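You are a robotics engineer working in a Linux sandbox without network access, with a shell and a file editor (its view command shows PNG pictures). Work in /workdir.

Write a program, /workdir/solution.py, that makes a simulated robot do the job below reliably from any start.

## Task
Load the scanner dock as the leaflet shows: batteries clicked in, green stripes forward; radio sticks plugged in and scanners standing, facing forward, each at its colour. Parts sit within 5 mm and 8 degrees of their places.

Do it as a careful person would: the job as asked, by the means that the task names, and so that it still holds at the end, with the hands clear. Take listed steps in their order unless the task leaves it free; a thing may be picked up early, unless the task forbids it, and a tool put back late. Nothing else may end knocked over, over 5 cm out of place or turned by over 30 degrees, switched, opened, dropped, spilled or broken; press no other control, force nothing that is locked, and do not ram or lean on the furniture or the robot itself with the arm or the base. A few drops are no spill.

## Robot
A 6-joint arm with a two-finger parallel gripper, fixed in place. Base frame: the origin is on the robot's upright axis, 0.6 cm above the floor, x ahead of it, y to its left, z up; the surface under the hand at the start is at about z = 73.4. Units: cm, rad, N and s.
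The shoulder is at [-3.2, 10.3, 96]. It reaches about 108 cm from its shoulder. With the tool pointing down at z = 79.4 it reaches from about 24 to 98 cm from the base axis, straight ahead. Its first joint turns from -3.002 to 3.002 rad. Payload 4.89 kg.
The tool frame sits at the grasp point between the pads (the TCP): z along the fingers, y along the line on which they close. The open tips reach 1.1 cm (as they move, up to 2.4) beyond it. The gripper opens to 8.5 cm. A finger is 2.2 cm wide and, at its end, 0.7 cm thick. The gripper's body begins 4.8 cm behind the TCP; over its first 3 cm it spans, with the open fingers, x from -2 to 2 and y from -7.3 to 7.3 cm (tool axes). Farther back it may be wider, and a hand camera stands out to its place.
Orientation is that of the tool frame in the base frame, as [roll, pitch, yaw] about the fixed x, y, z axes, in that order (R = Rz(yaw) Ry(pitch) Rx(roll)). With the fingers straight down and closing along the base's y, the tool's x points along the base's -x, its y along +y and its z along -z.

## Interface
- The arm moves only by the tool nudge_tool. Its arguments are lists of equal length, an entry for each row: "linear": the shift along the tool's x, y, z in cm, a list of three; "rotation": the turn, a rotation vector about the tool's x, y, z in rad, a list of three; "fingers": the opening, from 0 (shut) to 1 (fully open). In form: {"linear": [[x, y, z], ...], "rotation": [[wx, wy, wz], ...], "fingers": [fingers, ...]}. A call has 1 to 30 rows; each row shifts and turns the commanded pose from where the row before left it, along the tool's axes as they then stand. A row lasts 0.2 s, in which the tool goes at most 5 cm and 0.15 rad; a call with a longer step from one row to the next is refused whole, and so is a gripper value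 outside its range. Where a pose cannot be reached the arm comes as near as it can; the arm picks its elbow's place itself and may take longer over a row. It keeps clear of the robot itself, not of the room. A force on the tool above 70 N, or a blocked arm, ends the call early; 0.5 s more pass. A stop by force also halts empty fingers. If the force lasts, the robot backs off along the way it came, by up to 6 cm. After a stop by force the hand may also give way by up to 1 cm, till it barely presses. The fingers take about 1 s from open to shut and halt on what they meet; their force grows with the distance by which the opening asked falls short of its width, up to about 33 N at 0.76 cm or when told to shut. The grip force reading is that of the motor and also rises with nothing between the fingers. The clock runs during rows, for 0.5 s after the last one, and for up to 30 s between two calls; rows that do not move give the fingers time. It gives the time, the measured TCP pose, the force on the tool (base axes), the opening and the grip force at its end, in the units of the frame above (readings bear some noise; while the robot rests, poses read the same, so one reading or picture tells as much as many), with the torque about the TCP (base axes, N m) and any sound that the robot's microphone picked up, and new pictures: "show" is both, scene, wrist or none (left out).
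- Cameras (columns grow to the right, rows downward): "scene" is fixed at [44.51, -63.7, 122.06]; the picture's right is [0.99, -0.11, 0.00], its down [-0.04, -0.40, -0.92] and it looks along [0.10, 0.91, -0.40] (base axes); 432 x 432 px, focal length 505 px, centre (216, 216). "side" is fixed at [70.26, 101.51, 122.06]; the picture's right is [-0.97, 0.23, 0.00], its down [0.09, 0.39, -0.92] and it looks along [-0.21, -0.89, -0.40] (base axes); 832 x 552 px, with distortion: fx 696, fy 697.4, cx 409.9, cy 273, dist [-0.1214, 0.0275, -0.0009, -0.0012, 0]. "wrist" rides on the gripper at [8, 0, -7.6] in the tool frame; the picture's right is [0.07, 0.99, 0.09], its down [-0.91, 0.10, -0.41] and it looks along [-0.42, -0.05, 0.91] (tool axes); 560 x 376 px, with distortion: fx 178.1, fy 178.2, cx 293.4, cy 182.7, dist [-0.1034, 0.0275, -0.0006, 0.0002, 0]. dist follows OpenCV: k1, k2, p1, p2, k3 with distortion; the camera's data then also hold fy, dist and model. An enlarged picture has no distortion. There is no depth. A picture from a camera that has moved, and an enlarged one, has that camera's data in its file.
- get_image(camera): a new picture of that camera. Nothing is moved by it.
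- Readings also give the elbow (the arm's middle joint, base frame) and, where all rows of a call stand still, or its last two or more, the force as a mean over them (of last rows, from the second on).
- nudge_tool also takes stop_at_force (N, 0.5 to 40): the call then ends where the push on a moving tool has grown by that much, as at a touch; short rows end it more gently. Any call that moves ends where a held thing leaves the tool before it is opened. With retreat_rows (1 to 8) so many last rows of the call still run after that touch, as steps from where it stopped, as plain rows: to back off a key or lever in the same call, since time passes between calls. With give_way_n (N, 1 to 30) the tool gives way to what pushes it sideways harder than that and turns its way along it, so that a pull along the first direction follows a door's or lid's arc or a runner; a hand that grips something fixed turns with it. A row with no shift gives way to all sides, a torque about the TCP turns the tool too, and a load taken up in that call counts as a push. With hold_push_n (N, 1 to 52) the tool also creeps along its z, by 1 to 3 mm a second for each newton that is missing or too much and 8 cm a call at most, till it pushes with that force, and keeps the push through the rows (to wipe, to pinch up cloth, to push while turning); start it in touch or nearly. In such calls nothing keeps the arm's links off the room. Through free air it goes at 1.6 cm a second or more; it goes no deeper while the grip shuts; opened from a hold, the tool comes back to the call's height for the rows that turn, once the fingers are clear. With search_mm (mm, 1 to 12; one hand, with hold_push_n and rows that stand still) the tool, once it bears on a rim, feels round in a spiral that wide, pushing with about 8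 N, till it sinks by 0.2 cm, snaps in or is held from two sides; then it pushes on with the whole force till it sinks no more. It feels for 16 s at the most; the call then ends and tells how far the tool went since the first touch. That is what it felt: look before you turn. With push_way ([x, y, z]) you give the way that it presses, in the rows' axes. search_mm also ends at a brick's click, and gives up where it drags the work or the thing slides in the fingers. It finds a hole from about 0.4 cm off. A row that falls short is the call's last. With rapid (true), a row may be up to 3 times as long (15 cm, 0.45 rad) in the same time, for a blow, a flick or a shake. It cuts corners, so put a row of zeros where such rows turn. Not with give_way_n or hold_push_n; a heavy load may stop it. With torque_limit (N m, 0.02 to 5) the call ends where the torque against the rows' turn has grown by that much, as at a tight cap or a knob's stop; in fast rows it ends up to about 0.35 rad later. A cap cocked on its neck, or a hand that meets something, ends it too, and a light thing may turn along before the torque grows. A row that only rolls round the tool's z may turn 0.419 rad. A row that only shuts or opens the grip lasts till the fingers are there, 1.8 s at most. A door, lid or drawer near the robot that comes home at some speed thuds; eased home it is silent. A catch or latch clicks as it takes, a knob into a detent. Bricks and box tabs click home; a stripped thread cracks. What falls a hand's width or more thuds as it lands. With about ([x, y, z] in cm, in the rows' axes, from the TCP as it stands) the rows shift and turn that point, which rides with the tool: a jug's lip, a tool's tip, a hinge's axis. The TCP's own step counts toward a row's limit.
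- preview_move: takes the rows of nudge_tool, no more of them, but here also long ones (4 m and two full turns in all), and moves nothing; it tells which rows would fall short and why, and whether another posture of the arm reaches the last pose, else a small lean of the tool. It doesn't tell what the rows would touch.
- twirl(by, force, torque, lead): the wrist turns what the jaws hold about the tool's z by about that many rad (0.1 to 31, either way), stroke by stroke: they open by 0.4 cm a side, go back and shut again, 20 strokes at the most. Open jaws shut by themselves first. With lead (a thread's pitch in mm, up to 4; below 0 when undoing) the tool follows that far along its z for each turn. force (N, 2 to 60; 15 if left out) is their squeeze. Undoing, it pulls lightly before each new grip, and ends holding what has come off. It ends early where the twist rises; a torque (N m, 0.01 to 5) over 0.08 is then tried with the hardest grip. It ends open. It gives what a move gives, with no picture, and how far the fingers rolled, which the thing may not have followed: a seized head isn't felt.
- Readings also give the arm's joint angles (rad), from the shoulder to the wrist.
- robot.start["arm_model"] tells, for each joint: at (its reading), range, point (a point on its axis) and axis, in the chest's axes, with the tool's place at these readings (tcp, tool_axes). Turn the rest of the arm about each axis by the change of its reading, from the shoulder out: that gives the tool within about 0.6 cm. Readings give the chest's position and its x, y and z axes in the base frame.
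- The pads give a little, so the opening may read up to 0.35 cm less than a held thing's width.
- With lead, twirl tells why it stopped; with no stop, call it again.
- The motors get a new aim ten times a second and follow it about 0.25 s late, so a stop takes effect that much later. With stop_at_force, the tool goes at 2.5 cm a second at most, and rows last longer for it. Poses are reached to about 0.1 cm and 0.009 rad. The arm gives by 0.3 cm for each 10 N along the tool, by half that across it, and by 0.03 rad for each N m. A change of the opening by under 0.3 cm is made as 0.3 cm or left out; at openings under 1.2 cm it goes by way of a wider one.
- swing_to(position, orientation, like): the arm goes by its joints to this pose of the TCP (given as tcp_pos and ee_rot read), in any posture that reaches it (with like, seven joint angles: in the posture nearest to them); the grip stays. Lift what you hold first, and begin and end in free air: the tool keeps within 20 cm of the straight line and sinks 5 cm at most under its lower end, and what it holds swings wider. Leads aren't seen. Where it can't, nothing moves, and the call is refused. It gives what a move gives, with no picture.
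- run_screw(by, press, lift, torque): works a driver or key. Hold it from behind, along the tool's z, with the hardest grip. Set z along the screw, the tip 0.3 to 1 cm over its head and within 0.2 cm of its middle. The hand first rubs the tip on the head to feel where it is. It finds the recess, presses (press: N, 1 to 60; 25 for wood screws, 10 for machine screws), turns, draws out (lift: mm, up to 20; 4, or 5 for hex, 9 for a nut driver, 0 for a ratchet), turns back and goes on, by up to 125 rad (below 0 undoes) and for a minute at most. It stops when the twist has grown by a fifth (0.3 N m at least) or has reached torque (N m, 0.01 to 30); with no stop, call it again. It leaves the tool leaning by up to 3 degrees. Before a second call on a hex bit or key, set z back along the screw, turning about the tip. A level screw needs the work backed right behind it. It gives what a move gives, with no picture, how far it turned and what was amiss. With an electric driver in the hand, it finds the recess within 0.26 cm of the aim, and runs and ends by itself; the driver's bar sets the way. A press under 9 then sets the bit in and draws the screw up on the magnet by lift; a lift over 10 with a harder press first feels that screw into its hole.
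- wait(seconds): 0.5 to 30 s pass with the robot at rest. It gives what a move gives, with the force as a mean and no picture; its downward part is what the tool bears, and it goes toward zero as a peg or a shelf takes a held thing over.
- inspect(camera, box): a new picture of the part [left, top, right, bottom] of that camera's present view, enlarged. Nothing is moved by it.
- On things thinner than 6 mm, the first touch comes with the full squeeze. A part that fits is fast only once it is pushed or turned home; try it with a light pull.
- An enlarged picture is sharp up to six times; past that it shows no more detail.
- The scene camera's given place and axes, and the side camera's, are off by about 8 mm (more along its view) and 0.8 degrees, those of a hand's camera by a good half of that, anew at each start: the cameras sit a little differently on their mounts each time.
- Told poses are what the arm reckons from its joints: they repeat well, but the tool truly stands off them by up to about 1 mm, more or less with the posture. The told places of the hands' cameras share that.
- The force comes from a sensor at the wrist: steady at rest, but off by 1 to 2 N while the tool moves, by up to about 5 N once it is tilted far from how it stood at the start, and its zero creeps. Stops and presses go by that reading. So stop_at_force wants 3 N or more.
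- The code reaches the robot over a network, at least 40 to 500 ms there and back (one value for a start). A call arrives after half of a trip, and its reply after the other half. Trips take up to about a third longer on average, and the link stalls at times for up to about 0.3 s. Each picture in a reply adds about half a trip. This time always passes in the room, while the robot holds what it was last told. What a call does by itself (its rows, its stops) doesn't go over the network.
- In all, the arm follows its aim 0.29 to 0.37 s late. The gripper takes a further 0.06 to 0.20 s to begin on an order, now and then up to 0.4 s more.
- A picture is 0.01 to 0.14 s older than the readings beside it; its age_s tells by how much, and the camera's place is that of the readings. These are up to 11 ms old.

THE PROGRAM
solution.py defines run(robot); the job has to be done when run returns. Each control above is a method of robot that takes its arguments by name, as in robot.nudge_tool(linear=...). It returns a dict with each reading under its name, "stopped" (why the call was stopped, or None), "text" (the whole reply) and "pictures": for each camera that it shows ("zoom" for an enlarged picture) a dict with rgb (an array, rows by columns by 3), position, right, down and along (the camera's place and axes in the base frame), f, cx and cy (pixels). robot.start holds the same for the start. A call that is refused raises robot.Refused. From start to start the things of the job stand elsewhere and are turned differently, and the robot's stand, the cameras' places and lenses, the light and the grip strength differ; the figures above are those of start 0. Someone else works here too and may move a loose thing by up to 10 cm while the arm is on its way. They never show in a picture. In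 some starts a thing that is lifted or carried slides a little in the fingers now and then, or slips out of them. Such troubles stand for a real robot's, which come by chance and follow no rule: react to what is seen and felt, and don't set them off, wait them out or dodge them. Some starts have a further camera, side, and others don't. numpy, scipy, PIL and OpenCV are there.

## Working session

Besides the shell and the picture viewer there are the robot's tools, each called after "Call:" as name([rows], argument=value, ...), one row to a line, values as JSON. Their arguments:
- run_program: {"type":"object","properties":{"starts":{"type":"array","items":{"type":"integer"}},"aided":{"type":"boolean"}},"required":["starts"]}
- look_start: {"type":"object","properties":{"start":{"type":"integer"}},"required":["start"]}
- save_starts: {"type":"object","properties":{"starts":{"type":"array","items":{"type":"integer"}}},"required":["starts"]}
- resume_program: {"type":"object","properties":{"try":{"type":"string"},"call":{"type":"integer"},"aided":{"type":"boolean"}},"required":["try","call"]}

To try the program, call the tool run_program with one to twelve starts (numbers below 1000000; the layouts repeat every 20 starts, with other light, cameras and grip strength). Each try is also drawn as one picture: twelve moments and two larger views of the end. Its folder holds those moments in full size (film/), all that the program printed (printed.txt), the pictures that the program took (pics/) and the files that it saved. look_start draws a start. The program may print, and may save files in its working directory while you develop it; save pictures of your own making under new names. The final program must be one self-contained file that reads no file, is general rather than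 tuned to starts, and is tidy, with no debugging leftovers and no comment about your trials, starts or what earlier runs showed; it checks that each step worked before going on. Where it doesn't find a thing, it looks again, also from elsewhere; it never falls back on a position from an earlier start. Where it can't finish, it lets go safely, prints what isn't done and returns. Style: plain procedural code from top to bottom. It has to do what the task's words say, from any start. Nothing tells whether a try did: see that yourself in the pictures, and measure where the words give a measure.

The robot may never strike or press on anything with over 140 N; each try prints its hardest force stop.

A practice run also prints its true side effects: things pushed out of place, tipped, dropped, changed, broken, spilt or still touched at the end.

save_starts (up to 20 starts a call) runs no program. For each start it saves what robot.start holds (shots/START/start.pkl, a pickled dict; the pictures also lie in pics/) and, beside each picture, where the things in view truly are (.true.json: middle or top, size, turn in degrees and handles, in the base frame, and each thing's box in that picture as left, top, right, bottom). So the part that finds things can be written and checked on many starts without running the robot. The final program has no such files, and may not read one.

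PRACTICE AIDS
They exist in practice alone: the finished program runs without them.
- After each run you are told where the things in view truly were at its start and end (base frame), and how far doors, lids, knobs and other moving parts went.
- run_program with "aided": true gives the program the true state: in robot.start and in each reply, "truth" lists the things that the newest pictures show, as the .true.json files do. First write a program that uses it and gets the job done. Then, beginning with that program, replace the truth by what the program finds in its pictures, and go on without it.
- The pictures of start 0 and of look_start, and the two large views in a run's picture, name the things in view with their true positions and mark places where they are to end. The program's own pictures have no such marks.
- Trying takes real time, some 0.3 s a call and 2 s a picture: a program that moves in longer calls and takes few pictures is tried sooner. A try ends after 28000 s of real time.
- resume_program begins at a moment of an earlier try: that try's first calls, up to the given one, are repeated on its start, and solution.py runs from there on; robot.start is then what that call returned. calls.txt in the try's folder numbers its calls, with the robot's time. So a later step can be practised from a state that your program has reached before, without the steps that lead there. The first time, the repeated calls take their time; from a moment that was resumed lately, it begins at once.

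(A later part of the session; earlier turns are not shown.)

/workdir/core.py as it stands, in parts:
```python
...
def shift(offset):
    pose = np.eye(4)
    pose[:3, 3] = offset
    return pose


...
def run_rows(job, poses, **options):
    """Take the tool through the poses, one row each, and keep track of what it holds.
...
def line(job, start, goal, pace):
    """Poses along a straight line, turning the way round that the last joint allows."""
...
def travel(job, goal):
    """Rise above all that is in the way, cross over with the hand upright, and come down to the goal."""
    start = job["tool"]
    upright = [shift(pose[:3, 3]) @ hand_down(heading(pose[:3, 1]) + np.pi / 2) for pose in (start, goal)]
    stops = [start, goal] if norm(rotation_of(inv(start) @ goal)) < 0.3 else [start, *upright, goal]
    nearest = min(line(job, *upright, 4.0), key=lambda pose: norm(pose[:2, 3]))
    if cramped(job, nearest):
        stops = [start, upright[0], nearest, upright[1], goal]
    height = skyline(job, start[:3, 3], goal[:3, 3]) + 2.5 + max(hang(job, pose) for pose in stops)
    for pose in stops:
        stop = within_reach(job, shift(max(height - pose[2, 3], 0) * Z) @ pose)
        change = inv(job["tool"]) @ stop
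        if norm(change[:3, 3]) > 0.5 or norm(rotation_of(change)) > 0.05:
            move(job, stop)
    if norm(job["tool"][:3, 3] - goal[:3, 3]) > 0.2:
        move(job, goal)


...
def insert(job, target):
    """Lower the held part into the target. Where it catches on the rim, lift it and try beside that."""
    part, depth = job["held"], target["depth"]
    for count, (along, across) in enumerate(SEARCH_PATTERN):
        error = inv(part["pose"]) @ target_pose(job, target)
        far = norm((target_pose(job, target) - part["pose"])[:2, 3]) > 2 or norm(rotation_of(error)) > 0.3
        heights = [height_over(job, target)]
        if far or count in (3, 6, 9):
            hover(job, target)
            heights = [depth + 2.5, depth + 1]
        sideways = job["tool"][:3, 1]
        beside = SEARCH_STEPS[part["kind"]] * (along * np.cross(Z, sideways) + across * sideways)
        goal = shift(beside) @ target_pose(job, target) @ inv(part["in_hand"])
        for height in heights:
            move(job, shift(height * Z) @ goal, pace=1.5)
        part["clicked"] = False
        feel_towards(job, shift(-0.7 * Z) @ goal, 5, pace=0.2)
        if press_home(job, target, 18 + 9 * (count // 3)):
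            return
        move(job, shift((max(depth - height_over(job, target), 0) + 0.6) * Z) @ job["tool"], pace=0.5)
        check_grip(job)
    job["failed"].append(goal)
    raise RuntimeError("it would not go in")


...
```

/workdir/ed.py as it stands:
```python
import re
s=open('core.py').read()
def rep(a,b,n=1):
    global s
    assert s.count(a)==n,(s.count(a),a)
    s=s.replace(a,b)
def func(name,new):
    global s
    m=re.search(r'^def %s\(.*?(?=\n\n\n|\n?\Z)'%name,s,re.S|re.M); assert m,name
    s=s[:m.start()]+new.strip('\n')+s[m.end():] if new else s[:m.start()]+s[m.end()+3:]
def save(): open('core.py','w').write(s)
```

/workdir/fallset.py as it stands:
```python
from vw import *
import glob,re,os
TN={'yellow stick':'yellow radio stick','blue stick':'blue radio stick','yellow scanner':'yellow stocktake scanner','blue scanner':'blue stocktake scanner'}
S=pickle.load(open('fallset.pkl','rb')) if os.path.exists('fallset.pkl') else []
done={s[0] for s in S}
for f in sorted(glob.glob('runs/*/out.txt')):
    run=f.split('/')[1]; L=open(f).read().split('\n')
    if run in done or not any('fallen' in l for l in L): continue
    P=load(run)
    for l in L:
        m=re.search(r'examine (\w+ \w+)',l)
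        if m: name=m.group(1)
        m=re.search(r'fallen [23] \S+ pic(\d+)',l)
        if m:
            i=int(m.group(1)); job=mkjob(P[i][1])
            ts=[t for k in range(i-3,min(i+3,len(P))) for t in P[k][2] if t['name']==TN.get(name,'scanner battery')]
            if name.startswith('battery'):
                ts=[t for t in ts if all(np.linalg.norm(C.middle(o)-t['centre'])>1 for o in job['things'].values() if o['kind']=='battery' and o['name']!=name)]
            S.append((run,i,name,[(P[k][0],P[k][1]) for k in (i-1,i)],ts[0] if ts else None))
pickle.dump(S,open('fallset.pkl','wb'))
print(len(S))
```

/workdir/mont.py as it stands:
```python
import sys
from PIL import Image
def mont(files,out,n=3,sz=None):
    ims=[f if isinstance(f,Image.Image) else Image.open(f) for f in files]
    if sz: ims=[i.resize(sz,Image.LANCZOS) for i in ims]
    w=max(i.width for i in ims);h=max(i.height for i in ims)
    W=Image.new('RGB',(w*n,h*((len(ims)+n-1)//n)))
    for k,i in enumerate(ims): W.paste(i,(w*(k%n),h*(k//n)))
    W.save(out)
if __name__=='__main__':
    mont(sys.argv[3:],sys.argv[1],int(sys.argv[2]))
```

```bash
cd /workdir && cat > e9.py <<'EOF'
from ed import *
import ed
func('move','''
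def move(job, goal, pace=4.0, **options):
    """Go straight to the goal through free air."""
    for _ in range(6):
        poses = line(job, job["aim"], goal, pace)
        reply = run_rows(job, poses[:30], **options)
        if reply["stopped"]:
            raise RuntimeError("the arm was " + reply["stopped"])
        if len(poses) <= 30 and norm(job["tool"][:3, 3] - goal[:3, 3]) < 0.5:
            return
    raise RuntimeError("the arm did not reach its goal")


def descend(job, goal):
    """Come down to the goal, and stop at anything that has got in the way."""
    move(job, goal, pace=1.0, stop_at_force=12)
''')
rep('''    if norm(job["tool"][:3, 3] - goal[:3, 3]) > 0.2:
        move(job, goal)
''','''    if norm(job["tool"][:3, 3] - goal[:3, 3]) > 0.2:
        descend(job, goal)
''')
rep('''            move(job, shift(height * Z) @ goal, pace=1.5)
''','''            descend(job, shift(height * Z) @ goal)
''')
save()
EOF
python e9.py; sed -i 's/fallen \[23\]/fallen [2-4]/' fallset.py; python fallset.py; for d in runs/032_start*; do echo == $d; grep -E "PRINT|fallen|examine.*False|!!!" $d/out.txt | cut -c1-210 | head -40; done
```

```text
145
== runs/032_start82
  87.0 PRINT battery 1: DROPPED at [ 71.9 -29.4  84.7]
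  95.0 examine battery 1 False True pic16 sup[0.38, '..', 0.51] [ 71.93 -29.42  78.23] yaw -167.0 tilt 0.4 ERR [ 5.43 -5.12 -0.87] yaw -39.0 truetilt 90 seat 4.02 0.755
 100.9 fallen 4 0.6 pic18 sup[0.87, '..', 0.97] ['[ 66.53 -24.27  79.21] yaw -128.3 tilt 88.8 ERR [0.03 0.03 0.11] yaw -0.3 truetilt 90', '[ 66.29 -24.47  80.87] yaw 69.3 tilt 91.7 ERR [-0.21 -0.17  1.77] yaw -
 140.0 examine battery 1 True False pic20 sup[0.96] [ 66.56 -24.25  79.13] yaw -128.5 tilt 89.6 ERR [0.06 0.05 0.03] yaw -0.5 truetilt 90 seat 8.89 1.566
 274.6 PRINT battery 2: DROPPED at [ 71.6 -31.3  87.2]
 285.4 examine battery 2 False True pic35 sup[0.67, '..', 0.68] [ 71.6  -31.32  78.23] yaw -122.7 tilt 0.3 ERR [ 0.5   1.58 -3.17] yaw 1.3 truetilt 0 seat 5.00 0.020
 292.5 fallen 4 0.55 pic37 sup[0.85, '..', 0.97] ['[ 55.76 -46.67  79.79] yaw 81.0 tilt 78.3 ERR [4.16 8.93 0.99] yaw 17.0 truetilt 0', '[ 55.59 -46.98  79.25] yaw 130.0 tilt 90.5 ERR [3.99 8.62 0.45] yaw 66.0 
 329.0 examine battery 2 False True pic39 sup[0.17, '..', 0.46] [ 55.76 -46.67  79.79] yaw 81.0 tilt 78.3 ERR [4.16 8.93 0.99] yaw 17.0 truetilt 0 seat 25.97 2.991
 333.2 examine battery 2 False True pic41 sup[0.33, '..', 0.37] [ 55.59 -46.98  79.25] yaw 130.0 tilt 90.5 ERR [3.99 8.62 0.45] yaw 66.0 truetilt 0 seat 29.42 1.582
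 338.3 examine battery 2 False True pic43 sup[0.37, '..', 0.43] [ 55.59 -46.94  80.12] yaw -125.1 tilt 74.5 ERR [3.99 8.66 1.32] yaw 170.9 truetilt 0 seat 29.26 1.305
 345.2 fallen 4 0.49 pic45 sup[0.93, '..', 0.88] [] cpu 139
 373.9 fallen 4 0.36 pic47 sup[0.88, '..', 0.92] [] cpu 163
 404.3 fallen 4 0.44 pic49 sup[0.86, '..', 0.95] ['[ 55.54 -46.06  79.82] yaw 97.4 tilt 74.3 ERR [3.94 9.54 1.02] yaw 33.4 truetilt 0'] cpu 201
 440.6 examine battery 2 False True pic51 sup[0.39, '..', 0.53] [ 55.54 -46.06  79.82] yaw 97.4 tilt 74.3 ERR [3.94 9.54 1.02] yaw 33.4 truetilt 0 seat 25.74 2.930
 448.6 fallen 4 0.45 pic53 sup[0.88, '..', 0.86] ['[ 87.73 -34.67  78.82] yaw -126.6 tilt 70.7 ERR [16.63 -1.77 -2.58] yaw -2.6 truetilt 0', '[ 89.05 -34.89  77.61] yaw 144.4 tilt 68.4 ERR [17.95 -1.99 -3.79] y
 488.4 examine battery 2 False True pic55 sup[0.28, '..', 0.52] [ 87.73 -34.67  78.82] yaw -126.6 tilt 70.7 ERR [16.63 -1.77 -2.58] yaw -2.6 truetilt 0 seat 15.24 1.237
 497.9 examine battery 2 False True pic57 sup[0.19, '..', 0.47] [ 89.05 -34.89  77.61] yaw 144.4 tilt 68.4 ERR [17.95 -1.99 -3.79] yaw -91.6 truetilt 0 seat 16.75 1.883
 507.6 fallen 4 0.45 pic59 sup[0.8, '..', 0.88] ['[ 81.79 -43.57  78.24] yaw 48.4 tilt 5.9 ERR [ 10.69 -10.67  -3.16] yaw 172.4 truetilt 0', '[ 82.6  -42.64  77.64] yaw -73.5 tilt 77.4 ERR [11.5  -9.74 -3.76] y
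 546.0 examine battery 2 False True pic61 sup[0.44, '..', 0.52] [ 81.79 -43.57  78.24] yaw 48.4 tilt 5.9 ERR [ 10.69 -10.67  -3.16] yaw 172.4 truetilt 0 seat 17.31 3.002
 561.0 examine battery 2 True False pic63 sup[0.41, '..', 0.66] [ 81.24 -43.45  80.  ] yaw -38.3 tilt 92.0 ERR [ 10.14 -10.55  -1.4 ] yaw 85.7 truetilt 0 seat 18.31 1.640
 600.8 PRINT battery 2: the fingers did not close on it properly (opening 0.0 cm)
 611.9 examine battery 2 False False pic66 sup[0.38, '..', 0.44] [ 81.24 -43.45  80.  ] yaw -38.3 tilt 92.0 ERR [ 10.14 -10.55  -1.4 ] yaw 85.7 truetilt 0 seat 18.31 1.640
 616.8 fallen 4 0.42 pic68 sup[0.84, '..', 0.66] [] cpu 327
 647.9 fallen 4 0.52 pic70 sup[0.83, '..', 0.97] ['[ 54.98 -47.58  80.15] yaw 79.2 tilt 65.4 ERR [3.38 8.02 1.35] yaw 15.2 truetilt 0', '[ 55.53 -46.89  78.84] yaw 128.3 tilt 93.2 ERR [3.93 8.71 0.04] yaw 64.3 
 684.3 examine battery 2 False False pic72 sup[0.34, '..', 0.31] [ 54.98 -47.58  80.15] yaw 79.2 tilt 65.4 ERR [3.38 8.02 1.35] yaw 15.2 truetilt 0 seat 27.16 2.965
 688.5 examine battery 2 False False pic74 sup[0.28, '..', 0.38] [ 55.53 -46.89  78.84] yaw 128.3 tilt 93.2 ERR [3.93 8.71 0.04] yaw 64.3 truetilt 0 seat 29.42 1.627
 693.3 examine battery 2 False False pic76 sup[0.32, '..', 0.38] [ 54.95 -47.64  80.16] yaw -136.0 tilt 70.9 ERR [3.35 7.96 1.36] yaw 160.0 truetilt 0 seat 30.14 1.239
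 701.1 fallen 4 0.47 pic78 sup[0.89, '..', 0.91] [] cpu 389
 732.9 fallen 4 0.52 pic80 sup[0.85, '..', 0.94] ['[ 85.   -45.61  78.2 ] yaw 51.3 tilt 4.1 ERR [ 13.9  -12.71  -3.2 ] yaw 175.3 truetilt 0', '[ 54.71 -49.25  80.27] yaw 72.7 tilt 72.1 ERR [3.11 6.35 1.47] yaw 
 772.4 examine battery 2 False False pic82 sup[0.34, '..', 0.42] [ 85.   -45.61  78.2 ] yaw 51.3 tilt 4.1 ERR [ 13.9  -12.71  -3.2 ] yaw 175.3 truetilt 0 seat 20.75 3.056
 783.1 examine battery 2 False False pic84 sup[0.28, '..', 0.43] [ 54.71 -49.25  80.27] yaw 72.7 tilt 72.1 ERR [3.11 6.35 1.47] yaw 8.7 truetilt 0 seat 28.58 3.003
 797.8 examine battery 2 False False pic86 sup[0.33, '..', 0.48] [ 84.19 -44.98  78.42] yaw -145.7 tilt 68.1 ERR [ 13.09 -12.08  -2.98] yaw -21.7 truetilt 0 seat 21.27 1.190
 805.9 fallen 4 0.43 pic88 sup[0.53, '..', 0.65] [] cpu 442
 833.8 fallen 4 0.42 pic90 sup[0.61, '..', 0.65] [] cpu 464
 833.8 fallen 9 0.45 pic90 sup[0.58, '..', 0.69] ['[ 85.16 -44.56  78.89] yaw -28.7 tilt 30.3 ERR [ 14.06 -11.66  -2.51] yaw 95.3 truetilt 0', '[ 84.28 -46.91  79.19] yaw -35.8 tilt 54.7 ERR [ 13.18 -14.01  -2.
 874.8 examine battery 2 False False pic92 sup[0.27, '..', 0.49] [ 85.16 -44.56  78.89] yaw -28.7 tilt 30.3 ERR [ 14.06 -11.66  -2.51] yaw 95.3 truetilt 0 seat 21.32 1.684
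 884.4 examine battery 2 False False pic94 sup[0.27, '..', 0.54] [ 84.28 -46.91  79.19] yaw -35.8 tilt 54.7 ERR [ 13.18 -14.01  -2.21] yaw 88.2 truetilt 0 seat 23.71 1.715
 895.8 examine battery 2 False False pic96 sup[0.14, '..', 0.47] [ 82.42 -47.86  79.02] yaw -33.2 tilt 148.3 ERR [ 11.32 -14.96  -2.38] yaw 90.8 truetilt 0 seat 21.31 2.664
 895.8 fallen 9 0.51 pic96 sup[0.91, '..', 0.83] ['[ 87.47 -48.62  77.82] yaw 51.7 tilt 135.1 ERR [ 16.37 -15.72  -3.58] yaw 175.7 truetilt 0', '[ 55.07 -47.62  79.59] yaw 179.4 tilt 86.5 ERR [3.47 7.98 0.79] y
 929.4 examine battery 2 False False pic98 sup[0.18, '..', 0.51] [ 87.47 -48.62  77.82] yaw 51.7 tilt 135.1 ERR [ 16.37 -15.72  -3.58] yaw 175.7 truetilt 0 seat 24.50 3.080
== runs/032_start84
 107.0 PRINT battery 1: DROPPED at [ 73.8 -31.6  83.2]
 114.1 examine battery 1 False True pic17 sup[0.46, '..', 0.48] [ 73.8  -31.61  76.82] yaw -161.0 tilt 0.1 ERR [ 8.7   2.29 -2.58] yaw -177.0 truetilt 115 seat 3.63 0.372
 120.1 fallen 4 0.47 pic19 sup[0.81, '..', 0.92] ['[ 80.82 -46.37  74.85] yaw -64.1 tilt 77.8 ERR [ 15.72 -12.47  -4.55] yaw -80.1 truetilt 115', '[ 80.43 -45.9   75.65] yaw -121.8 tilt 67.4 ERR [ 15.33 -12.   
 159.4 examine battery 1 False True pic21 sup[0.24, '..', 0.43] [ 80.82 -46.37  74.85] yaw -64.1 tilt 77.8 ERR [ 15.72 -12.47  -4.55] yaw -80.1 truetilt 115 seat 17.17 1.823
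 172.9 examine battery 1 False True pic23 sup[0.4, '..', 0.42] [ 80.43 -45.9   75.65] yaw -121.8 tilt 67.4 ERR [ 15.33 -12.    -3.75] yaw -137.8 truetilt 115 seat 16.40 1.193
 181.6 fallen 4 0.4 pic25 sup[0.79, '..', 0.94] ['[ 36.85 -41.76  74.55] yaw 134.1 tilt 91.5 ERR [-13.25  13.14  -2.85] yaw -87.9 truetilt 0'] cpu 77
 217.4 examine battery 1 False True pic27 sup[0.49, '..', 0.59] [ 36.85 -41.76  74.55] yaw 134.1 tilt 91.5 ERR [-13.25  13.14  -2.85] yaw -87.9 truetilt 0 seat 34.65 2.047
 225.7 fallen 4 0.36 pic29 sup[0.8, '..', 0.94] [] cpu 101
 255.4 fallen 4 0.43 pic31 sup[0.78, '..', 0.93] ['[ 41.76 -44.43  76.73] yaw -133.4 tilt 177.9 ERR [-8.34 10.47 -0.67] yaw 4.6 truetilt 0', '[ 41.73 -43.28  76.66] yaw -44.4 tilt 2.0 ERR [-8.37 11.62 -0.74] ya
 292.0 examine battery 1 False True pic33 sup[0.33, '..', 0.43] [ 41.76 -44.43  76.73] yaw -133.4 tilt 177.9 ERR [-8.34 10.47 -0.67] yaw 4.6 truetilt 0 seat 27.98 3.109
 299.4 examine battery 1 False True pic35 sup[0.39, '..', 0.49] [ 41.73 -43.28  76.66] yaw -44.4 tilt 2.0 ERR [-8.37 11.62 -0.74] yaw 93.6 truetilt 0 seat 27.68 1.663
 308.5 examine battery 1 False True pic37 sup[0.45, '..', 0.54] [ 37.94 -45.    75.26] yaw 71.3 tilt 87.5 ERR [-12.16   9.9   -2.14] yaw -150.7 truetilt 0 seat 33.40 2.061
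 318.0 fallen 4 0.48 pic39 sup[0.85, '..', 0.86] [] cpu 159
 349.1 fallen 4 0.46 pic41 sup[0.9, '..', 0.86] ['[ 69.77 -56.84  74.7 ] yaw 136.5 tilt 84.8 ERR [19.67 -1.94 -2.7 ] yaw -85.5 truetilt 0', '[ 71.75 -54.88  74.53] yaw 136.9 tilt 87.2 ERR [ 2.165e+01  2.000e-02
 383.2 examine battery 1 False True pic43 sup[0.08, '..', 0.47] [ 69.77 -56.84  74.7 ] yaw 136.5 tilt 84.8 ERR [19.67 -1.94 -2.7 ] yaw -85.5 truetilt 0 seat 23.45 1.979
 390.1 examine battery 1 False True pic45 sup[0.11, '..', 0.41] [ 71.75 -54.88  74.53] yaw 136.9 tilt 87.2 ERR [ 2.165e+01  2.000e-02 -2.870e+00] yaw -85.1 truetilt 0 seat 21.55 1.981
 402.2 examine battery 1 False True pic47 sup[0.3, '..', 0.54] [ 78.3  -45.11  77.06] yaw -154.0 tilt 75.5 ERR [ 13.2  -11.21  -2.34] yaw -170.0 truetilt 115 seat 13.96 1.318
 408.1 fallen 4 0.47 pic49 sup[0.97, '..', 0.9] [] cpu 214
 408.1 fallen 9 0.55 pic49 sup[0.75, '..', 0.71] ['[ 79.13 -47.27  77.5 ] yaw -123.4 tilt 29.9 ERR [ 14.03 -13.37  -1.9 ] yaw -139.4 truetilt 115', '[ 80.64 -44.28  77.15] yaw -122.8 tilt 52.0 ERR [ 15.54 -10.3
 452.0 examine battery 1 False True pic51 sup[0.26, '..', 0.55] [ 79.13 -47.27  77.5 ] yaw -123.4 tilt 29.9 ERR [ 14.03 -13.37  -1.9 ] yaw -139.4 truetilt 115 seat 17.62 0.598
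 464.0 examine battery 1 False True pic53 sup[0.25, '..', 0.37] [ 80.64 -44.28  77.15] yaw -122.8 tilt 52.0 ERR [ 15.54 -10.38  -2.25] yaw -138.8 truetilt 115 seat 16.12 0.987
 472.5 examine battery 1 False True pic55 sup[0.22, '..', 0.4] [ 80.56 -43.88  77.26] yaw 21.8 tilt 52.7 ERR [15.46 -9.98 -2.14] yaw 5.8 truetilt 115 seat 15.47 2.804
 472.5 fallen 9 0.39 pic55 sup[0.71, '..', 0.84] ['[ 36.85 -41.76  74.54] yaw 134.1 tilt 91.4 ERR [-13.25  13.14  -2.86] yaw -87.9 truetilt 0', '[ 38.42 -45.68  75.36] yaw -48.5 tilt 68.9 ERR [-11.68   9.22  -2
 512.9 examine battery 1 False True pic57 sup[0.49, '..', 0.53] [ 36.85 -41.76  74.54] yaw 134.1 tilt 91.4 ERR [-13.25  13.14  -2.86] yaw -87.9 truetilt 0 seat 34.70 2.046
 525.5 examine battery 1 True False pic59 sup[0.61, '..', 0.55] [ 38.42 -45.89  74.97] yaw 134.8 tilt 88.3 ERR [-11.68   9.01  -2.43] yaw -87.2 truetilt 0 seat 31.77 2.017
 565.0 PRINT battery 1: it is no longer where it was seen
 578.3 examine battery 1 True False pic62 sup[0.12, '..', 0.59] [ 38.38 -45.98  74.89] yaw 135.1 tilt 90.9 ERR [-7.72 12.52 -2.51] yaw 93.1 truetilt 0 seat 31.86 2.039
 615.4 PRINT battery 1: it is no longer where it was seen
 627.9 examine battery 1 True False pic65 sup[0.13, '..', 0.58] [ 38.37 -45.98  74.89] yaw 135.1 tilt 90.9 ERR [-7.73 12.52 -2.51] yaw 93.1 truetilt 0 seat 31.86 2.041
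 661.8 PRINT battery 1: it is no longer where it was seen
 676.1 examine battery 1 True False pic68 sup[0.15, '..', 0.6] [ 38.35 -45.97  74.88] yaw 135.1 tilt 90.9 ERR [-7.75 12.53 -2.52] yaw 93.1 truetilt 0 seat 31.88 2.041
 713.2 PRINT battery 1: it is no longer where it was seen
 726.9 examine battery 1 False False pic71 sup[0.13, '..', 0.53] [ 38.35 -45.97  74.88] yaw 135.1 tilt 90.9 ERR [-7.75 12.53 -2.52] yaw 93.1 truetilt 0 seat 31.88 2.041
 735.8 fallen 4 0.44 pic73 sup[0.64, '..', 0.96] ['[ 33.62 -38.48  76.65] yaw -119.3 tilt 79.3 ERR [-16.48  16.42  -0.75] yaw 18.7 truetilt 0', '[ 30.83 -43.93  75.68] yaw -104.1 tilt 91.5 ERR [-15.27  14.57  -
 772.3 examine battery 1 False False pic75 sup[0.47, '..', 0.49] [ 33.62 -38.48  76.65] yaw -119.3 tilt 79.3 ERR [-16.48  16.42  -0.75] yaw 18.7 truetilt 0 seat 37.22 1.388
 781.8 examine battery 1 False False pic77 sup[0.43, '..', 0.48] [ 30.83 -43.93  75.68] yaw -104.1 tilt 91.5 ERR [-15.27  14.57  -1.72] yaw -146.1 truetilt 0 seat 38.47 3.098
 791.7 examine battery 1 True False pic79 sup[0.65, '..', 0.7] [ 35.58 -43.08  74.97] yaw 135.1 tilt 92.2 ERR [-10.52  15.42  -2.43] yaw 93.1 truetilt 0 seat 33.78 2.059
 831.9 PRINT battery 1: it is no longer where it was seen
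 844.9 examine battery 1 True False pic82 sup[0.23, '..', 0.56] [ 35.51 -43.17  74.9 ] yaw 135.2 tilt 91.0 ERR [-10.59  15.33  -2.5 ] yaw 93.2 truetilt 0 seat 33.88 2.045
 885.4 PRINT battery 1: it is no longer where it was seen
== runs/032_start87
  92.8 PRINT battery 1: DROPPED at [ 46.4 -50.2  82.9]
 101.8 examine battery 1 False True pic15 sup[0.22, '..', 0.41] [ 46.41 -50.22  76.54] yaw -143.0 tilt 0.1 ERR [-1.79  3.98  2.34] yaw 34.0 truetilt 90 seat 14.07 0.039
 110.4 fallen 4 0.63 pic17 sup[0.83, '..', 0.97] ['[ 48.15 -54.05  74.44] yaw 2.4 tilt 85.2 ERR [-0.05  0.15  0.24] yaw 179.4 truetilt 90'] cpu 51
 301.7 PRINT battery 2: DROPPED at [ 39.7 -55.7  85.6]
 306.4 examine battery 2 False True pic34 sup[0.28, '..', 0.42] [ 39.75 -55.73  76.54] yaw -143.2 tilt 0.2 ERR [-0.25 -5.73 -1.06] yaw 143.8 truetilt 90 seat 22.58 0.044
 314.5 fallen 4 0.56 pic36 sup[0.9, '..', 0.88] ['[ 39.93 -49.97  77.59] yaw 79.3 tilt 89.5 ERR [-0.07  0.03 -0.01] yaw 6.3 truetilt 90', '[ 38.71 -55.72  78.1 ] yaw -161.1 tilt 62.4 ERR [-1.29 -5.72  0.5 ] yaw
 500.4 PRINT battery 3: DROPPED at [ 36.7 -58.3  85.6]
 505.2 examine battery 3 False True pic53 sup[0.12, '..', 0.28] [ 36.59 -58.31  76.54] yaw 67.6 tilt 1.0 ERR [-1.91 16.29  2.34] yaw 50.6 truetilt 90 seat 26.63 2.647
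 512.4 fallen 4 0.57 pic55 sup[0.9, '..', 0.94] ['[ 35.7  -58.19  78.27] yaw 96.4 tilt 84.6 ERR [-2.8  16.41  4.07] yaw 79.4 truetilt 90', '[ 39.54 -54.91  79.17] yaw -178.1 tilt 76.5 ERR [ 1.04 19.69  4.97] ya
 549.2 examine battery 3 False True pic57 sup[0.34, '..', 0.45] [ 35.7  -58.19  78.27] yaw 96.4 tilt 84.6 ERR [-2.8  16.41  4.07] yaw 79.4 truetilt 90 seat 27.13 3.055
 555.5 examine battery 3 False True pic59 sup[0.44, '..', 0.58] [ 39.54 -54.91  79.17] yaw -178.1 tilt 76.5 ERR [ 1.04 19.69  4.97] yaw 164.9 truetilt 90 seat 25.31 1.343
 562.4 examine battery 3 False True pic61 sup[0.42, '..', 0.46] [ 35.65 -58.1   78.8 ] yaw -163.4 tilt 67.8 ERR [-2.85 16.5   4.6 ] yaw 179.6 truetilt 90 seat 30.12 1.188
 570.7 fallen 4 0.36 pic63 sup[0.88, '..', 0.88] [] cpu 231
 606.6 fallen 4 0.46 pic65 sup[0.82, '..', 0.93] [] cpu 266
 645.1 fallen 4 0.45 pic67 sup[0.95, '..', 0.84] [] cpu 315
 680.9 fallen 4 0.64 pic69 sup[0.91, '..', 0.95] ['[ 36.83 -58.22  78.84] yaw 30.1 tilt 60.6 ERR [-1.67 16.38  4.64] yaw 13.1 truetilt 90', '[ 36.78 -58.22  78.78] yaw 36.4 tilt 7.6 ERR [-1.72 16.38  4.58] yaw 
 719.3 examine battery 3 False True pic71 sup[0.35, '..', 0.47] [ 36.83 -58.22  78.84] yaw 30.1 tilt 60.6 ERR [-1.67 16.38  4.64] yaw 13.1 truetilt 90 seat 26.21 3.090
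 725.8 examine battery 3 False True pic73 sup[0.1, '..', 0.35] [ 36.78 -58.22  78.78] yaw 36.4 tilt 7.6 ERR [-1.72 16.38  4.58] yaw 19.4 truetilt 90 seat 26.25 3.096
 731.5 examine battery 3 False True pic75 sup[0.34, '..', 0.48] [ 35.86 -58.9   77.3 ] yaw -21.4 tilt 92.0 ERR [-2.64 15.7   3.1 ] yaw -38.4 truetilt 90 seat 30.68 1.606
 739.0 fallen 4 0.64 pic77 sup[0.96, '..', 0.78] ['[ 38.48 -74.54  74.26] yaw 16.6 tilt 90.2 ERR [-0.02  0.06  0.06] yaw -0.4 truetilt 90', '[ 38.16 -74.45  74.82] yaw -160.4 tilt 82.0 ERR [-0.34  0.15  0.62] y
 926.2 PRINT yellow stick: DROPPED at [ 45.5 -42.7  85.6]
< truncated lines 106-122 >
...0.64 -0.09] yaw 0.1 truetilt 90 seat 9.82 1.571
 325.8 PRINT battery 2: the arm was stopped in row 2: the force on the tool passed its limit at 155 N (the readings are from after the stop); the commanded pose is now the measured one
 334.9 examine battery 2 True False pic36 sup[0.6, '..', 0.6] [68.44 19.32 75.37] yaw -106.4 tilt 90.0 ERR [-2.16  0.72 -0.13] yaw 0.6 truetilt 90 seat 9.80 1.572
 399.6 PRINT battery 2: the arm was stopped in row 1: the force on the tool passed its limit at 74 N (the readings are from after the stop); the commanded pose is now the measured one
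 408.7 examine battery 2 True False pic41 sup[0.56, '..', 0.6] [68.43 19.3  75.4 ] yaw -106.0 tilt 90.0 ERR [-2.17  0.7  -0.1 ] yaw -0.0 truetilt 90 seat 9.79 1.571
 474.6 PRINT battery 2: the arm was stopped in row 1: the force on the tool passed its limit at 74 N (the readings are from after the stop); the commanded pose is now the measured one
 483.8 examine battery 2 True False pic46 sup[0.57, '..', 0.62] [68.49 19.32 75.41] yaw -105.6 tilt 90.1 ERR [-2.21  0.62 -0.09] yaw 0.4 truetilt 90 seat 9.81 1.574
 550.5 PRINT battery 2: the arm was stopped in row 1: the force on the tool passed its limit at 87 N (the readings are from after the stop); the commanded pose is now the measured one
 559.3 examine battery 2 True False pic51 sup[0.58, '..', 0.66] [68.35 19.65 75.42] yaw -107.4 tilt 90.0 ERR [-2.25  0.75 -0.08] yaw 0.6 truetilt 90 seat 9.54 1.570
 625.7 PRINT battery 2: the arm was stopped in row 1: the force on the tool passed its limit at 79 N (the readings are from after the stop); the commanded pose is now the measured one
 634.3 examine battery 2 True False pic56 sup[0.58, '..', 0.57] [68.29 19.65 75.38] yaw -105.5 tilt 90.1 ERR [-2.21  0.65 -0.12] yaw 0.5 truetilt 90 seat 9.47 1.573
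 700.1 PRINT battery 2: the arm was stopped in row 2: the force on the tool passed its limit at 86 N (the readings are from after the stop); the commanded pose is now the measured one
 709.5 examine battery 2 True False pic61 sup[0.56, '..', 0.62] [68.04 19.73 75.41] yaw -105.6 tilt 89.9 ERR [-2.26  0.63 -0.09] yaw 0.4 truetilt 90 seat 9.22 1.569
 786.9 PRINT battery 2: the arm was stopped in row 2: the force on the tool passed its limit at 77 N (the readings are from after the stop); the commanded pose is now the measured one
 798.5 examine battery 2 True False pic66 sup[0.61, '..', 0.64] [67.76 19.79 75.41] yaw -106.2 tilt 89.9 ERR [-2.24  0.69 -0.09] yaw -0.2 truetilt 90 seat 8.98 1.568
 798.5 PRINT found no way to bring the battery 2 to its seat
 855.0 PRINT battery 3: DROPPED at [64.6  7.2 83.7]
 858.7 examine battery 3 False True pic71 sup[0.33, '..', 0.41] [64.57  7.18 77.69] yaw -88.8 tilt 0.9 ERR [-6.33 -1.42  2.19] yaw -26.8 truetilt 90 seat 17.44 0.309
 865.9 fallen 4 0.6 pic73 sup[0.93, '..', 0.97] ['[61.68 28.37 79.47] yaw 28.5 tilt 90.6 ERR [-0.22  0.07 -0.03] yaw 48.5 truetilt 90', '[62.27 -0.15 79.11] yaw 126.6 tilt 71.8 ERR [-8.63 -8.75  3.61] yaw -171.
1103.8 PRINT yellow stick: DROPPED at [57.  10.5 86.7]
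1110.0 examine yellow stick False True pic94 sup[0.15, '..', 0.22] [56.97 10.49 76.84] yaw -62.4 tilt 1.6 ERR [5.17 0.59 1.34] yaw -56.4 truetilt 90 seat 26.52 0.800
1118.6 fallen 4 0.69 pic96 sup[0.84, '..', 0.93] ['[51.71  9.95 75.49] yaw 126.6 tilt 92.3 ERR [-0.09  0.05 -0.01] yaw 132.6 truetilt 90', '[50.35 10.25 76.34] yaw -171.4 tilt 175.1 ERR [-1.45  0.35  0.84] yaw 
1315.6 PRINT blue stick: DROPPED at [57.6 26.1 86.9]
1320.0 examine blue stick False True pic119 sup[0.23, '..', 0.31] [57.62 26.1  79.18] yaw -16.6 tilt 0.0 ERR [10.02  2.8   4.18] yaw -122.6 truetilt 90 seat 0.00 0.000
1337.2 examine blue stick False True pic123 sup[0.29, '..', 0.36] [57.56 26.13 79.17] yaw -16.6 tilt 0.0 ERR [9.96 2.83 4.17] yaw -122.6 truetilt 90 seat 0.00 0.000
1343.5 fallen 4 0.71 pic125 sup[0.88, '..', 0.96] ['[47.53 23.28 75.13] yaw 105.0 tilt 88.2 ERR [-0.07 -0.02  0.13] yaw -1.0 truetilt 90', '[48.39 23.57 75.05] yaw -71.3 tilt 87.6 ERR [0.79 0.27 0.05] yaw -177.
1386.2 !!! nudge_tool [48.56, 23.62, 82.15] stopped in row 6: the held thing left the tool; the commanded pose is now the measured one None
1392.0 PRINT blue stick: it slipped out of the fingers
1407.1 examine blue stick False True pic130 sup[0.91, '..', 0.41] [47.49 23.32 75.06] yaw 105.9 tilt 90.3 ERR [-1.01 -0.18  0.06] yaw -30.1 truetilt 90 seat 12.99 1.809
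1415.0 fallen 4 0.62 pic132 sup[0.83, '..', 0.88] ['[48.34 23.51 75.15] yaw 135.9 tilt 89.1 ERR [-0.16  0.01  0.15] yaw -0.1 truetilt 90', '[58.51 16.16 79.95] yaw 136.3 tilt 163.6 ERR [10.01 -7.34  4.95] yaw 0
1551.1 PRINT Not done: battery 1, battery 2
== runs/032_start94
  88.3 PRINT battery 2: DROPPED at [ 63.6 -49.3  84.2]
  95.9 examine battery 2 False True pic17 sup[0.37, '..', 0.77] [ 63.61 -49.3   77.77] yaw -133.7 tilt 0.5 ERR [ 0.71  1.8  -0.53] yaw -176.7 truetilt 0 seat 21.92 0.205
 102.5 fallen 4 0.65 pic19 sup[0.82, '..', 0.95] ['[ 73.1  -49.06  76.36] yaw 144.1 tilt 88.4 ERR [0.   0.04 0.16] yaw 174.1 truetilt 90', '[ 84.73 -46.95  77.64] yaw -117.2 tilt 65.5 ERR [11.63  2.15  1.44] ya
 328.6 PRINT battery 3: DROPPED at [ 71.  -39.1  86.7]
 335.3 examine battery 3 False True pic40 sup[0.37, '..', 0.37] [ 71.02 -39.15  77.77] yaw 151.5 tilt 0.3 ERR [-2.28 -3.05 -4.23] yaw 22.5 truetilt 90 seat 14.85 1.510
 340.1 fallen 4 0.42 pic42 sup[0.73, '..', 0.94] ['[ 79.71 -57.48  78.16] yaw 50.1 tilt 170.5 ERR [16.81 -6.38 -0.14] yaw 7.1 truetilt 0', '[ 78.7  -59.63  76.23] yaw 158.0 tilt 88.5 ERR [15.8  -8.53 -2.07] yaw
 379.6 examine battery 3 False True pic44 sup[0.34, '..', 0.44] [ 79.71 -57.48  78.16] yaw 50.1 tilt 170.5 ERR [16.81 -6.38 -0.14] yaw 7.1 truetilt 0 seat 29.16 2.997
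 393.1 examine battery 3 False True pic46 sup[0.4, '..', 0.48] [ 78.7  -59.63  76.23] yaw 158.0 tilt 88.5 ERR [15.8  -8.53 -2.07] yaw 115.0 truetilt 0 seat 34.19 1.550
 402.0 examine battery 3 False True pic48 sup[0.23, '..', 0.34] [ 79.58 -61.26  76.92] yaw 63.8 tilt 74.8 ERR [ 16.68 -10.16  -1.38] yaw 20.8 truetilt 0 seat 33.06 2.936
 410.5 fallen 4 0.35 pic50 sup[0.85, '..', 0.93] [] cpu 139
 429.2 fallen 4 0.33 pic52 sup[0.85, '..', 0.9] [] cpu 159
 455.9 fallen 4 0.49 pic54 sup[0.7, '..', 0.95] [] cpu 182
 483.8 fallen 4 0.46 pic56 sup[0.83, '..', 0.87] ['[ 85.01 -49.53  76.47] yaw -127.4 tilt 70.8 ERR [  7.01 -16.43  -4.53] yaw -5.4 truetilt 0'] cpu 213
 525.4 examine battery 3 False True pic58 sup[0.16, '..', 0.4] [ 85.01 -49.53  76.47] yaw -127.4 tilt 70.8 ERR [  7.01 -16.43  -4.53] yaw -5.4 truetilt 0 seat 23.82 1.256
 534.3 fallen 4 0.5 pic60 sup[0.64, '..', 0.94] ['[ 86.32 -45.85  77.33] yaw 16.1 tilt 70.4 ERR [  8.32 -12.75  -3.67] yaw 138.1 truetilt 0', '[ 84.79 -46.98  77.67] yaw -116.7 tilt 62.9 ERR [  6.79 -13.88  -3.
 572.1 examine battery 3 False True pic62 sup[0.26, '..', 0.46] [ 86.32 -45.85  77.33] yaw 16.1 tilt 70.4 ERR [  8.32 -12.75  -3.67] yaw 138.1 truetilt 0 seat 18.58 2.682
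 586.0 examine battery 3 False True pic64 sup[0.21, '..', 0.44] [ 84.79 -46.98  77.67] yaw -116.7 tilt 62.9 ERR [  6.79 -13.88  -3.33] yaw 5.3 truetilt 0 seat 21.38 1.101
 599.1 examine battery 3 False True pic66 sup[0.39, '..', 0.41] [ 87.78 -46.22  75.6 ] yaw -40.6 tilt 95.6 ERR [  9.78 -13.12  -5.4 ] yaw 81.4 truetilt 0 seat 19.80 2.122
 605.6 fallen 4 0.47 pic68 sup[0.79, '..', 0.79] ['[ 83.85 -46.99  78.45] yaw -128.8 tilt 65.6 ERR [  5.85 -13.89  -2.55] yaw -6.8 truetilt 0', '[ 79.5 -57.3  78.1] yaw -124.8 tilt 4.0 ERR [16.6 -6.2 -0.2] yaw 
 641.4 examine battery 3 False True pic70 sup[0.23, '..', 0.53] [ 83.85 -46.99  78.45] yaw -128.8 tilt 65.6 ERR [  5.85 -13.89  -2.55] yaw -6.8 truetilt 0 seat 21.01 1.146
 652.8 examine battery 3 False True pic72 sup[0.25, '..', 0.51] [ 79.5 -57.3  78.1] yaw -124.8 tilt 4.0 ERR [16.6 -6.2 -0.2] yaw -167.8 truetilt 0 seat 29.19 0.085
 660.7 examine battery 3 False True pic74 sup[0.23, '..', 0.5] [ 85.76 -46.81  76.64] yaw 154.1 tilt 65.2 ERR [  7.76 -13.71  -4.36] yaw -83.9 truetilt 0 seat 21.36 1.742
 660.7 fallen 9 0.51 pic74 sup[0.79, '..', 0.76] ['[ 78.65 -58.84  77.65] yaw 7.2 tilt 54.3 ERR [15.75 -7.74 -0.65] yaw -35.8 truetilt 0', '[ 77.9  -59.44  78.14] yaw -1.3 tilt 33.5 ERR [15.   -8.34 -0.16] yaw 
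 702.2 examine battery 3 False True pic76 sup[0.15, '..', 0.35] [ 78.65 -58.84  77.65] yaw 7.2 tilt 54.3 ERR [15.75 -7.74 -0.65] yaw -35.8 truetilt 0 seat 30.58 2.474
 715.4 examine battery 3 False True pic78 sup[0.21, '..', 0.34] [ 77.9  -59.44  78.14] yaw -1.3 tilt 33.5 ERR [15.   -8.34 -0.16] yaw -44.3 truetilt 0 seat 31.76 2.098
 728.4 examine battery 3 False True pic80 sup[0.21, '..', 0.5] [ 79.33 -61.35  77.56] yaw -129.9 tilt 51.9 ERR [ 16.43 -10.25  -0.74] yaw -172.9 truetilt 0 seat 34.68 0.910
 728.4 fallen 9 0.36 pic80 sup[0.38, '..', 0.53] ['[ 54.94 -51.18  80.07] yaw -131.1 tilt 8.2 ERR [-7.96 -0.08  1.77] yaw -174.1 truetilt 0', '[ 58.67 -49.98  80.82] yaw -93.8 tilt 45.0 ERR [-4.23  1.12  2.52] 
 765.7 examine battery 3 False True pic82 sup[0.2, '..', 0.4] [ 54.94 -51.18  80.07] yaw -131.1 tilt 8.2 ERR [-7.96 -0.08  1.77] yaw -174.1 truetilt 0 seat 34.40 0.217
 771.9 examine battery 3 False True pic84 sup[0.06, '..', 0.22] [ 58.67 -49.98  80.82] yaw -93.8 tilt 45.0 ERR [-4.23  1.12  2.52] yaw -136.8 truetilt 0 seat 32.42 0.939
 778.2 examine battery 3 False True pic86 sup[0.08, '..', 0.42] [ 57.15 -53.5   80.34] yaw 48.6 tilt 144.7 ERR [-5.75 -2.4   2.04] yaw 5.6 truetilt 0 seat 35.24 3.083
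 778.2 fallen 9 0.38 pic86 sup[0.78, '..', 0.71] ['[ 88.34 -43.92  76.95] yaw -140.1 tilt 47.4 ERR [ 10.34 -10.82  -4.05] yaw -18.1 truetilt 0', '[ 87.89 -43.69  77.44] yaw 30.9 tilt 131.6 ERR [  9.89 -10.59  -
 818.7 examine battery 3 False True pic88 sup[0.18, '..', 0.47] [ 88.34 -43.92  76.95] yaw -140.1 tilt 47.4 ERR [ 10.34 -10.82  -4.05] yaw -18.1 truetilt 0 seat 19.76 0.877
 826.0 examine battery 3 False True pic90 sup[0.24, '..', 0.48] [ 87.89 -43.69  77.44] yaw 30.9 tilt 131.6 ERR [  9.89 -10.59  -3.56] yaw 152.9 truetilt 0 seat 17.12 2.804
 834.1 examine battery 3 False True pic92 sup[0.14, '..', 0.44] [ 73.42 -36.78  81.33] yaw -14.0 tilt 56.7 ERR [ 0.12 -0.68 -0.67] yaw -143.0 truetilt 90 seat 11.09 2.201
 834.1 fallen 9 0.51 pic92 sup[0.44, '..', 0.62] ['[ 56.29 -55.37  80.03] yaw -134.2 tilt 25.4 ERR [-6.61 -4.27  1.73] yaw -177.2 truetilt 0', '[ 57.78 -54.95  80.24] yaw -117.4 tilt 72.2 ERR [-5.12 -3.85  1.94
 870.8 examine battery 3 False True pic94 sup[0.09, '..', 0.36] [ 56.29 -55.37  80.03] yaw -134.2 tilt 25.4 ERR [-6.61 -4.27  1.73] yaw -177.2 truetilt 0 seat 36.37 0.500
 876.1 examine battery 3 False True pic96 sup[0.21, '..', 0.37] [ 57.78 -54.95  80.24] yaw -117.4 tilt 72.2 ERR [-5.12 -3.85  1.94] yaw -160.4 truetilt 0 seat 38.22 1.262
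 885.1 examine battery 3 False True pic98 sup[0.11, '..', 0.4] [ 57.69 -54.12  79.74] yaw -132.6 tilt 28.0 ERR [-5.21 -3.02  1.44] yaw -175.6 truetilt 0 seat 34.51 0.536
 885.1 fallen 9 0.49 pic98 sup[0.66, '..', 0.71] ['[ 85.79 -47.06  77.81] yaw -58.1 tilt 53.0 ERR [  7.79 -13.96  -3.19] yaw 63.9 truetilt 0', '[ 86.38 -46.17  77.92] yaw -94.7 tilt 55.8 ERR [  8.38 -13.07  -3.
 924.1 examine battery 3 False True pic100 sup[0.17, '..', 0.43] [ 85.79 -47.06  77.81] yaw -58.1 tilt 53.0 ERR [  7.79 -13.96  -3.19] yaw 63.9 truetilt 0 seat 21.90 1.365
== runs/032_start99
  83.6 PRINT battery 1: DROPPED at [ 55.  -47.4  82.7]
  95.4 examine battery 1 False True pic15 sup[0.03, '..', 0.19] [ 54.96 -47.39  76.29] yaw 35.3 tilt 0.8 ERR [ 7.26  7.81 -0.61] yaw 165.3 truetilt 0 seat 28.99 1.410
 101.8 fallen 4 0.67 pic17 sup[0.94, '..', 0.97] ['[ 65.07 -41.63  73.92] yaw -79.9 tilt 89.6 ERR [ 0.17 -0.03 -0.08] yaw -179.9 truetilt 90', '[ 41.91 -45.59  75.98] yaw 47.9 tilt 70.4 ERR [-5.79  9.61 -0.92] 
 147.8 examine battery 1 True False pic19 sup[0.97] [ 64.98 -41.57  73.94] yaw -80.4 tilt 90.3 ERR [ 0.08  0.03 -0.06] yaw 179.6 truetilt 90 seat 18.67 1.665
 418.6 !!! nudge_tool [66.43, -30.28, 91.62] stopped in row 10: the held thing left the tool; the commanded pose is now the measured one thud
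 424.6 PRINT battery 2: it slipped out of the fingers
 433.2 examine battery 2 False True pic42 sup[0.16, '..', 0.34] [ 66.43 -30.29  76.29] yaw -64.1 tilt 0.3 ERR [ 4.33  6.11 -0.01] yaw 15.9 truetilt 0 seat 9.34 0.323
 441.1 fallen 4 0.65 pic44 sup[0.91, '..', 0.92] ['[ 62.13 -36.37  76.27] yaw 98.6 tilt 179.3 ERR [ 0.03  0.03 -0.03] yaw 178.6 truetilt 0'] cpu 167
 558.1 PRINT battery 3: DROPPED at [ 51.5 -47.1  85.4]
 561.7 examine battery 3 False True pic57 sup[0.16, '..', 0.28] [ 51.53 -47.05  76.29] yaw 20.4 tilt 0.0 ERR [-10.27  -6.05   2.29] yaw 116.4 truetilt 90 seat 32.24 1.151
 567.8 fallen 4 0.5 pic59 sup[0.9, '..', 0.9] ['[ 49.32 -52.38  77.53] yaw -164.4 tilt 68.2 ERR [-12.48 -11.38   3.53] yaw -68.4 truetilt 90', '[ 50.   -51.23  78.29] yaw -161.7 tilt 65.9 ERR [-11.8  -10.23   4
 603.3 examine battery 3 False True pic61 sup[0.16, '..', 0.33] [ 49.32 -52.38  77.53] yaw -164.4 tilt 68.2 ERR [-12.48 -11.38   3.53] yaw -68.4 truetilt 90 seat 40.91 1.964
 608.6 examine battery 3 False True pic63 sup[0.37, '..', 0.45] [ 50.   -51.23  78.29] yaw -161.7 tilt 65.9 ERR [-11.8  -10.23   4.29] yaw -65.7 truetilt 90 seat 39.53 1.942
 616.5 fallen 4 0.54 pic65 sup[0.87, '..', 0.88] ['[ 61.86 -41.11  73.94] yaw -96.4 tilt 89.2 ERR [ 0.06 -0.11 -0.06] yaw -0.4 truetilt 90'] cpu 253
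 795.3 PRINT yellow stick: DROPPED at [ 53.5 -37.5  85.4]
 799.9 examine yellow stick False True pic82 sup[0.0, '..', 0.17] [ 53.52 -37.5   75.44] yaw -50.4 tilt 0.6 ERR [-3.48  4.2   1.44] yaw 4.6 truetilt 90 seat 16.50 1.485
 807.4 fallen 4 0.58 pic84 sup[0.81, '..', 0.87] ['[ 56.99 -41.71  74.06] yaw 19.2 tilt 92.2 ERR [-0.01 -0.01  0.06] yaw 74.2 truetilt 90', '[ 57.6  -42.55  73.86] yaw -16.8 tilt 78.0 ERR [ 0.6  -0.85 -0.14] ya
 911.3 !!! nudge_tool [60.87, -27.12, 90.45] stopped in row 22: the held thing left the tool; the commanded pose is now the measured one thud
 919.7 PRINT yellow stick: it slipped out of the fingers
 926.4 examine yellow stick False True pic101 sup[0.16, '..', 0.25] [ 60.82 -27.16  75.44] yaw -156.2 tilt 0.4 ERR [-2.58  6.64  1.44] yaw 83.8 truetilt 90 seat 4.31 0.362
 935.4 fallen 4 0.61 pic103 sup[0.88, '..', 0.9] ['[ 63.38 -33.87  74.14] yaw 42.8 tilt 88.4 ERR [-0.02 -0.07  0.14] yaw -77.2 truetilt 90', '[ 63.44 -33.98  74.79] yaw 108.2 tilt 66.0 ERR [ 0.04 -0.18  0.79] y
1072.6 PRINT blue stick: DROPPED at [ 54.4 -43.8  85.5]
1088.2 !!! nudge_tool [59.95, -39.9, 90.44] stopped in row 5: the held thing left the tool; the commanded pose is now the measured one thud
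1093.2 PRINT blue stick: it slipped out of the fingers
1099.7 examine blue stick False True pic125 sup[0.15, '..', 0.42] [ 59.92 -39.89  75.44] yaw -15.5 tilt 0.3 ERR [ 0.72 -2.29  1.94] yaw 164.5 truetilt 90 seat 13.48 1.047
1107.7 fallen 4 0.62 pic127 sup[0.81, '..', 0.9] ['[ 59.28 -37.62  73.45] yaw 179.9 tilt 87.1 ERR [ 0.08 -0.02 -0.05] yaw -0.1 truetilt 90', '[ 78.24 -30.6   78.59] yaw 52.8 tilt 161.3 ERR [19.04  7.    5.09] y
1241.2 PRINT All parts are seated in the dock.
```

```bash
cd /workdir && ls runs | grep 032; python vw.py 032_start82 34:-1 35:-1 36:-1 37:-1; cp v.png v1.png; python vw.py 032_start84 16:-1 17:-1 18:-1 19:-1
```

```text
032_start82
032_start84
032_start87
032_start90
032_start94
032_start99
```

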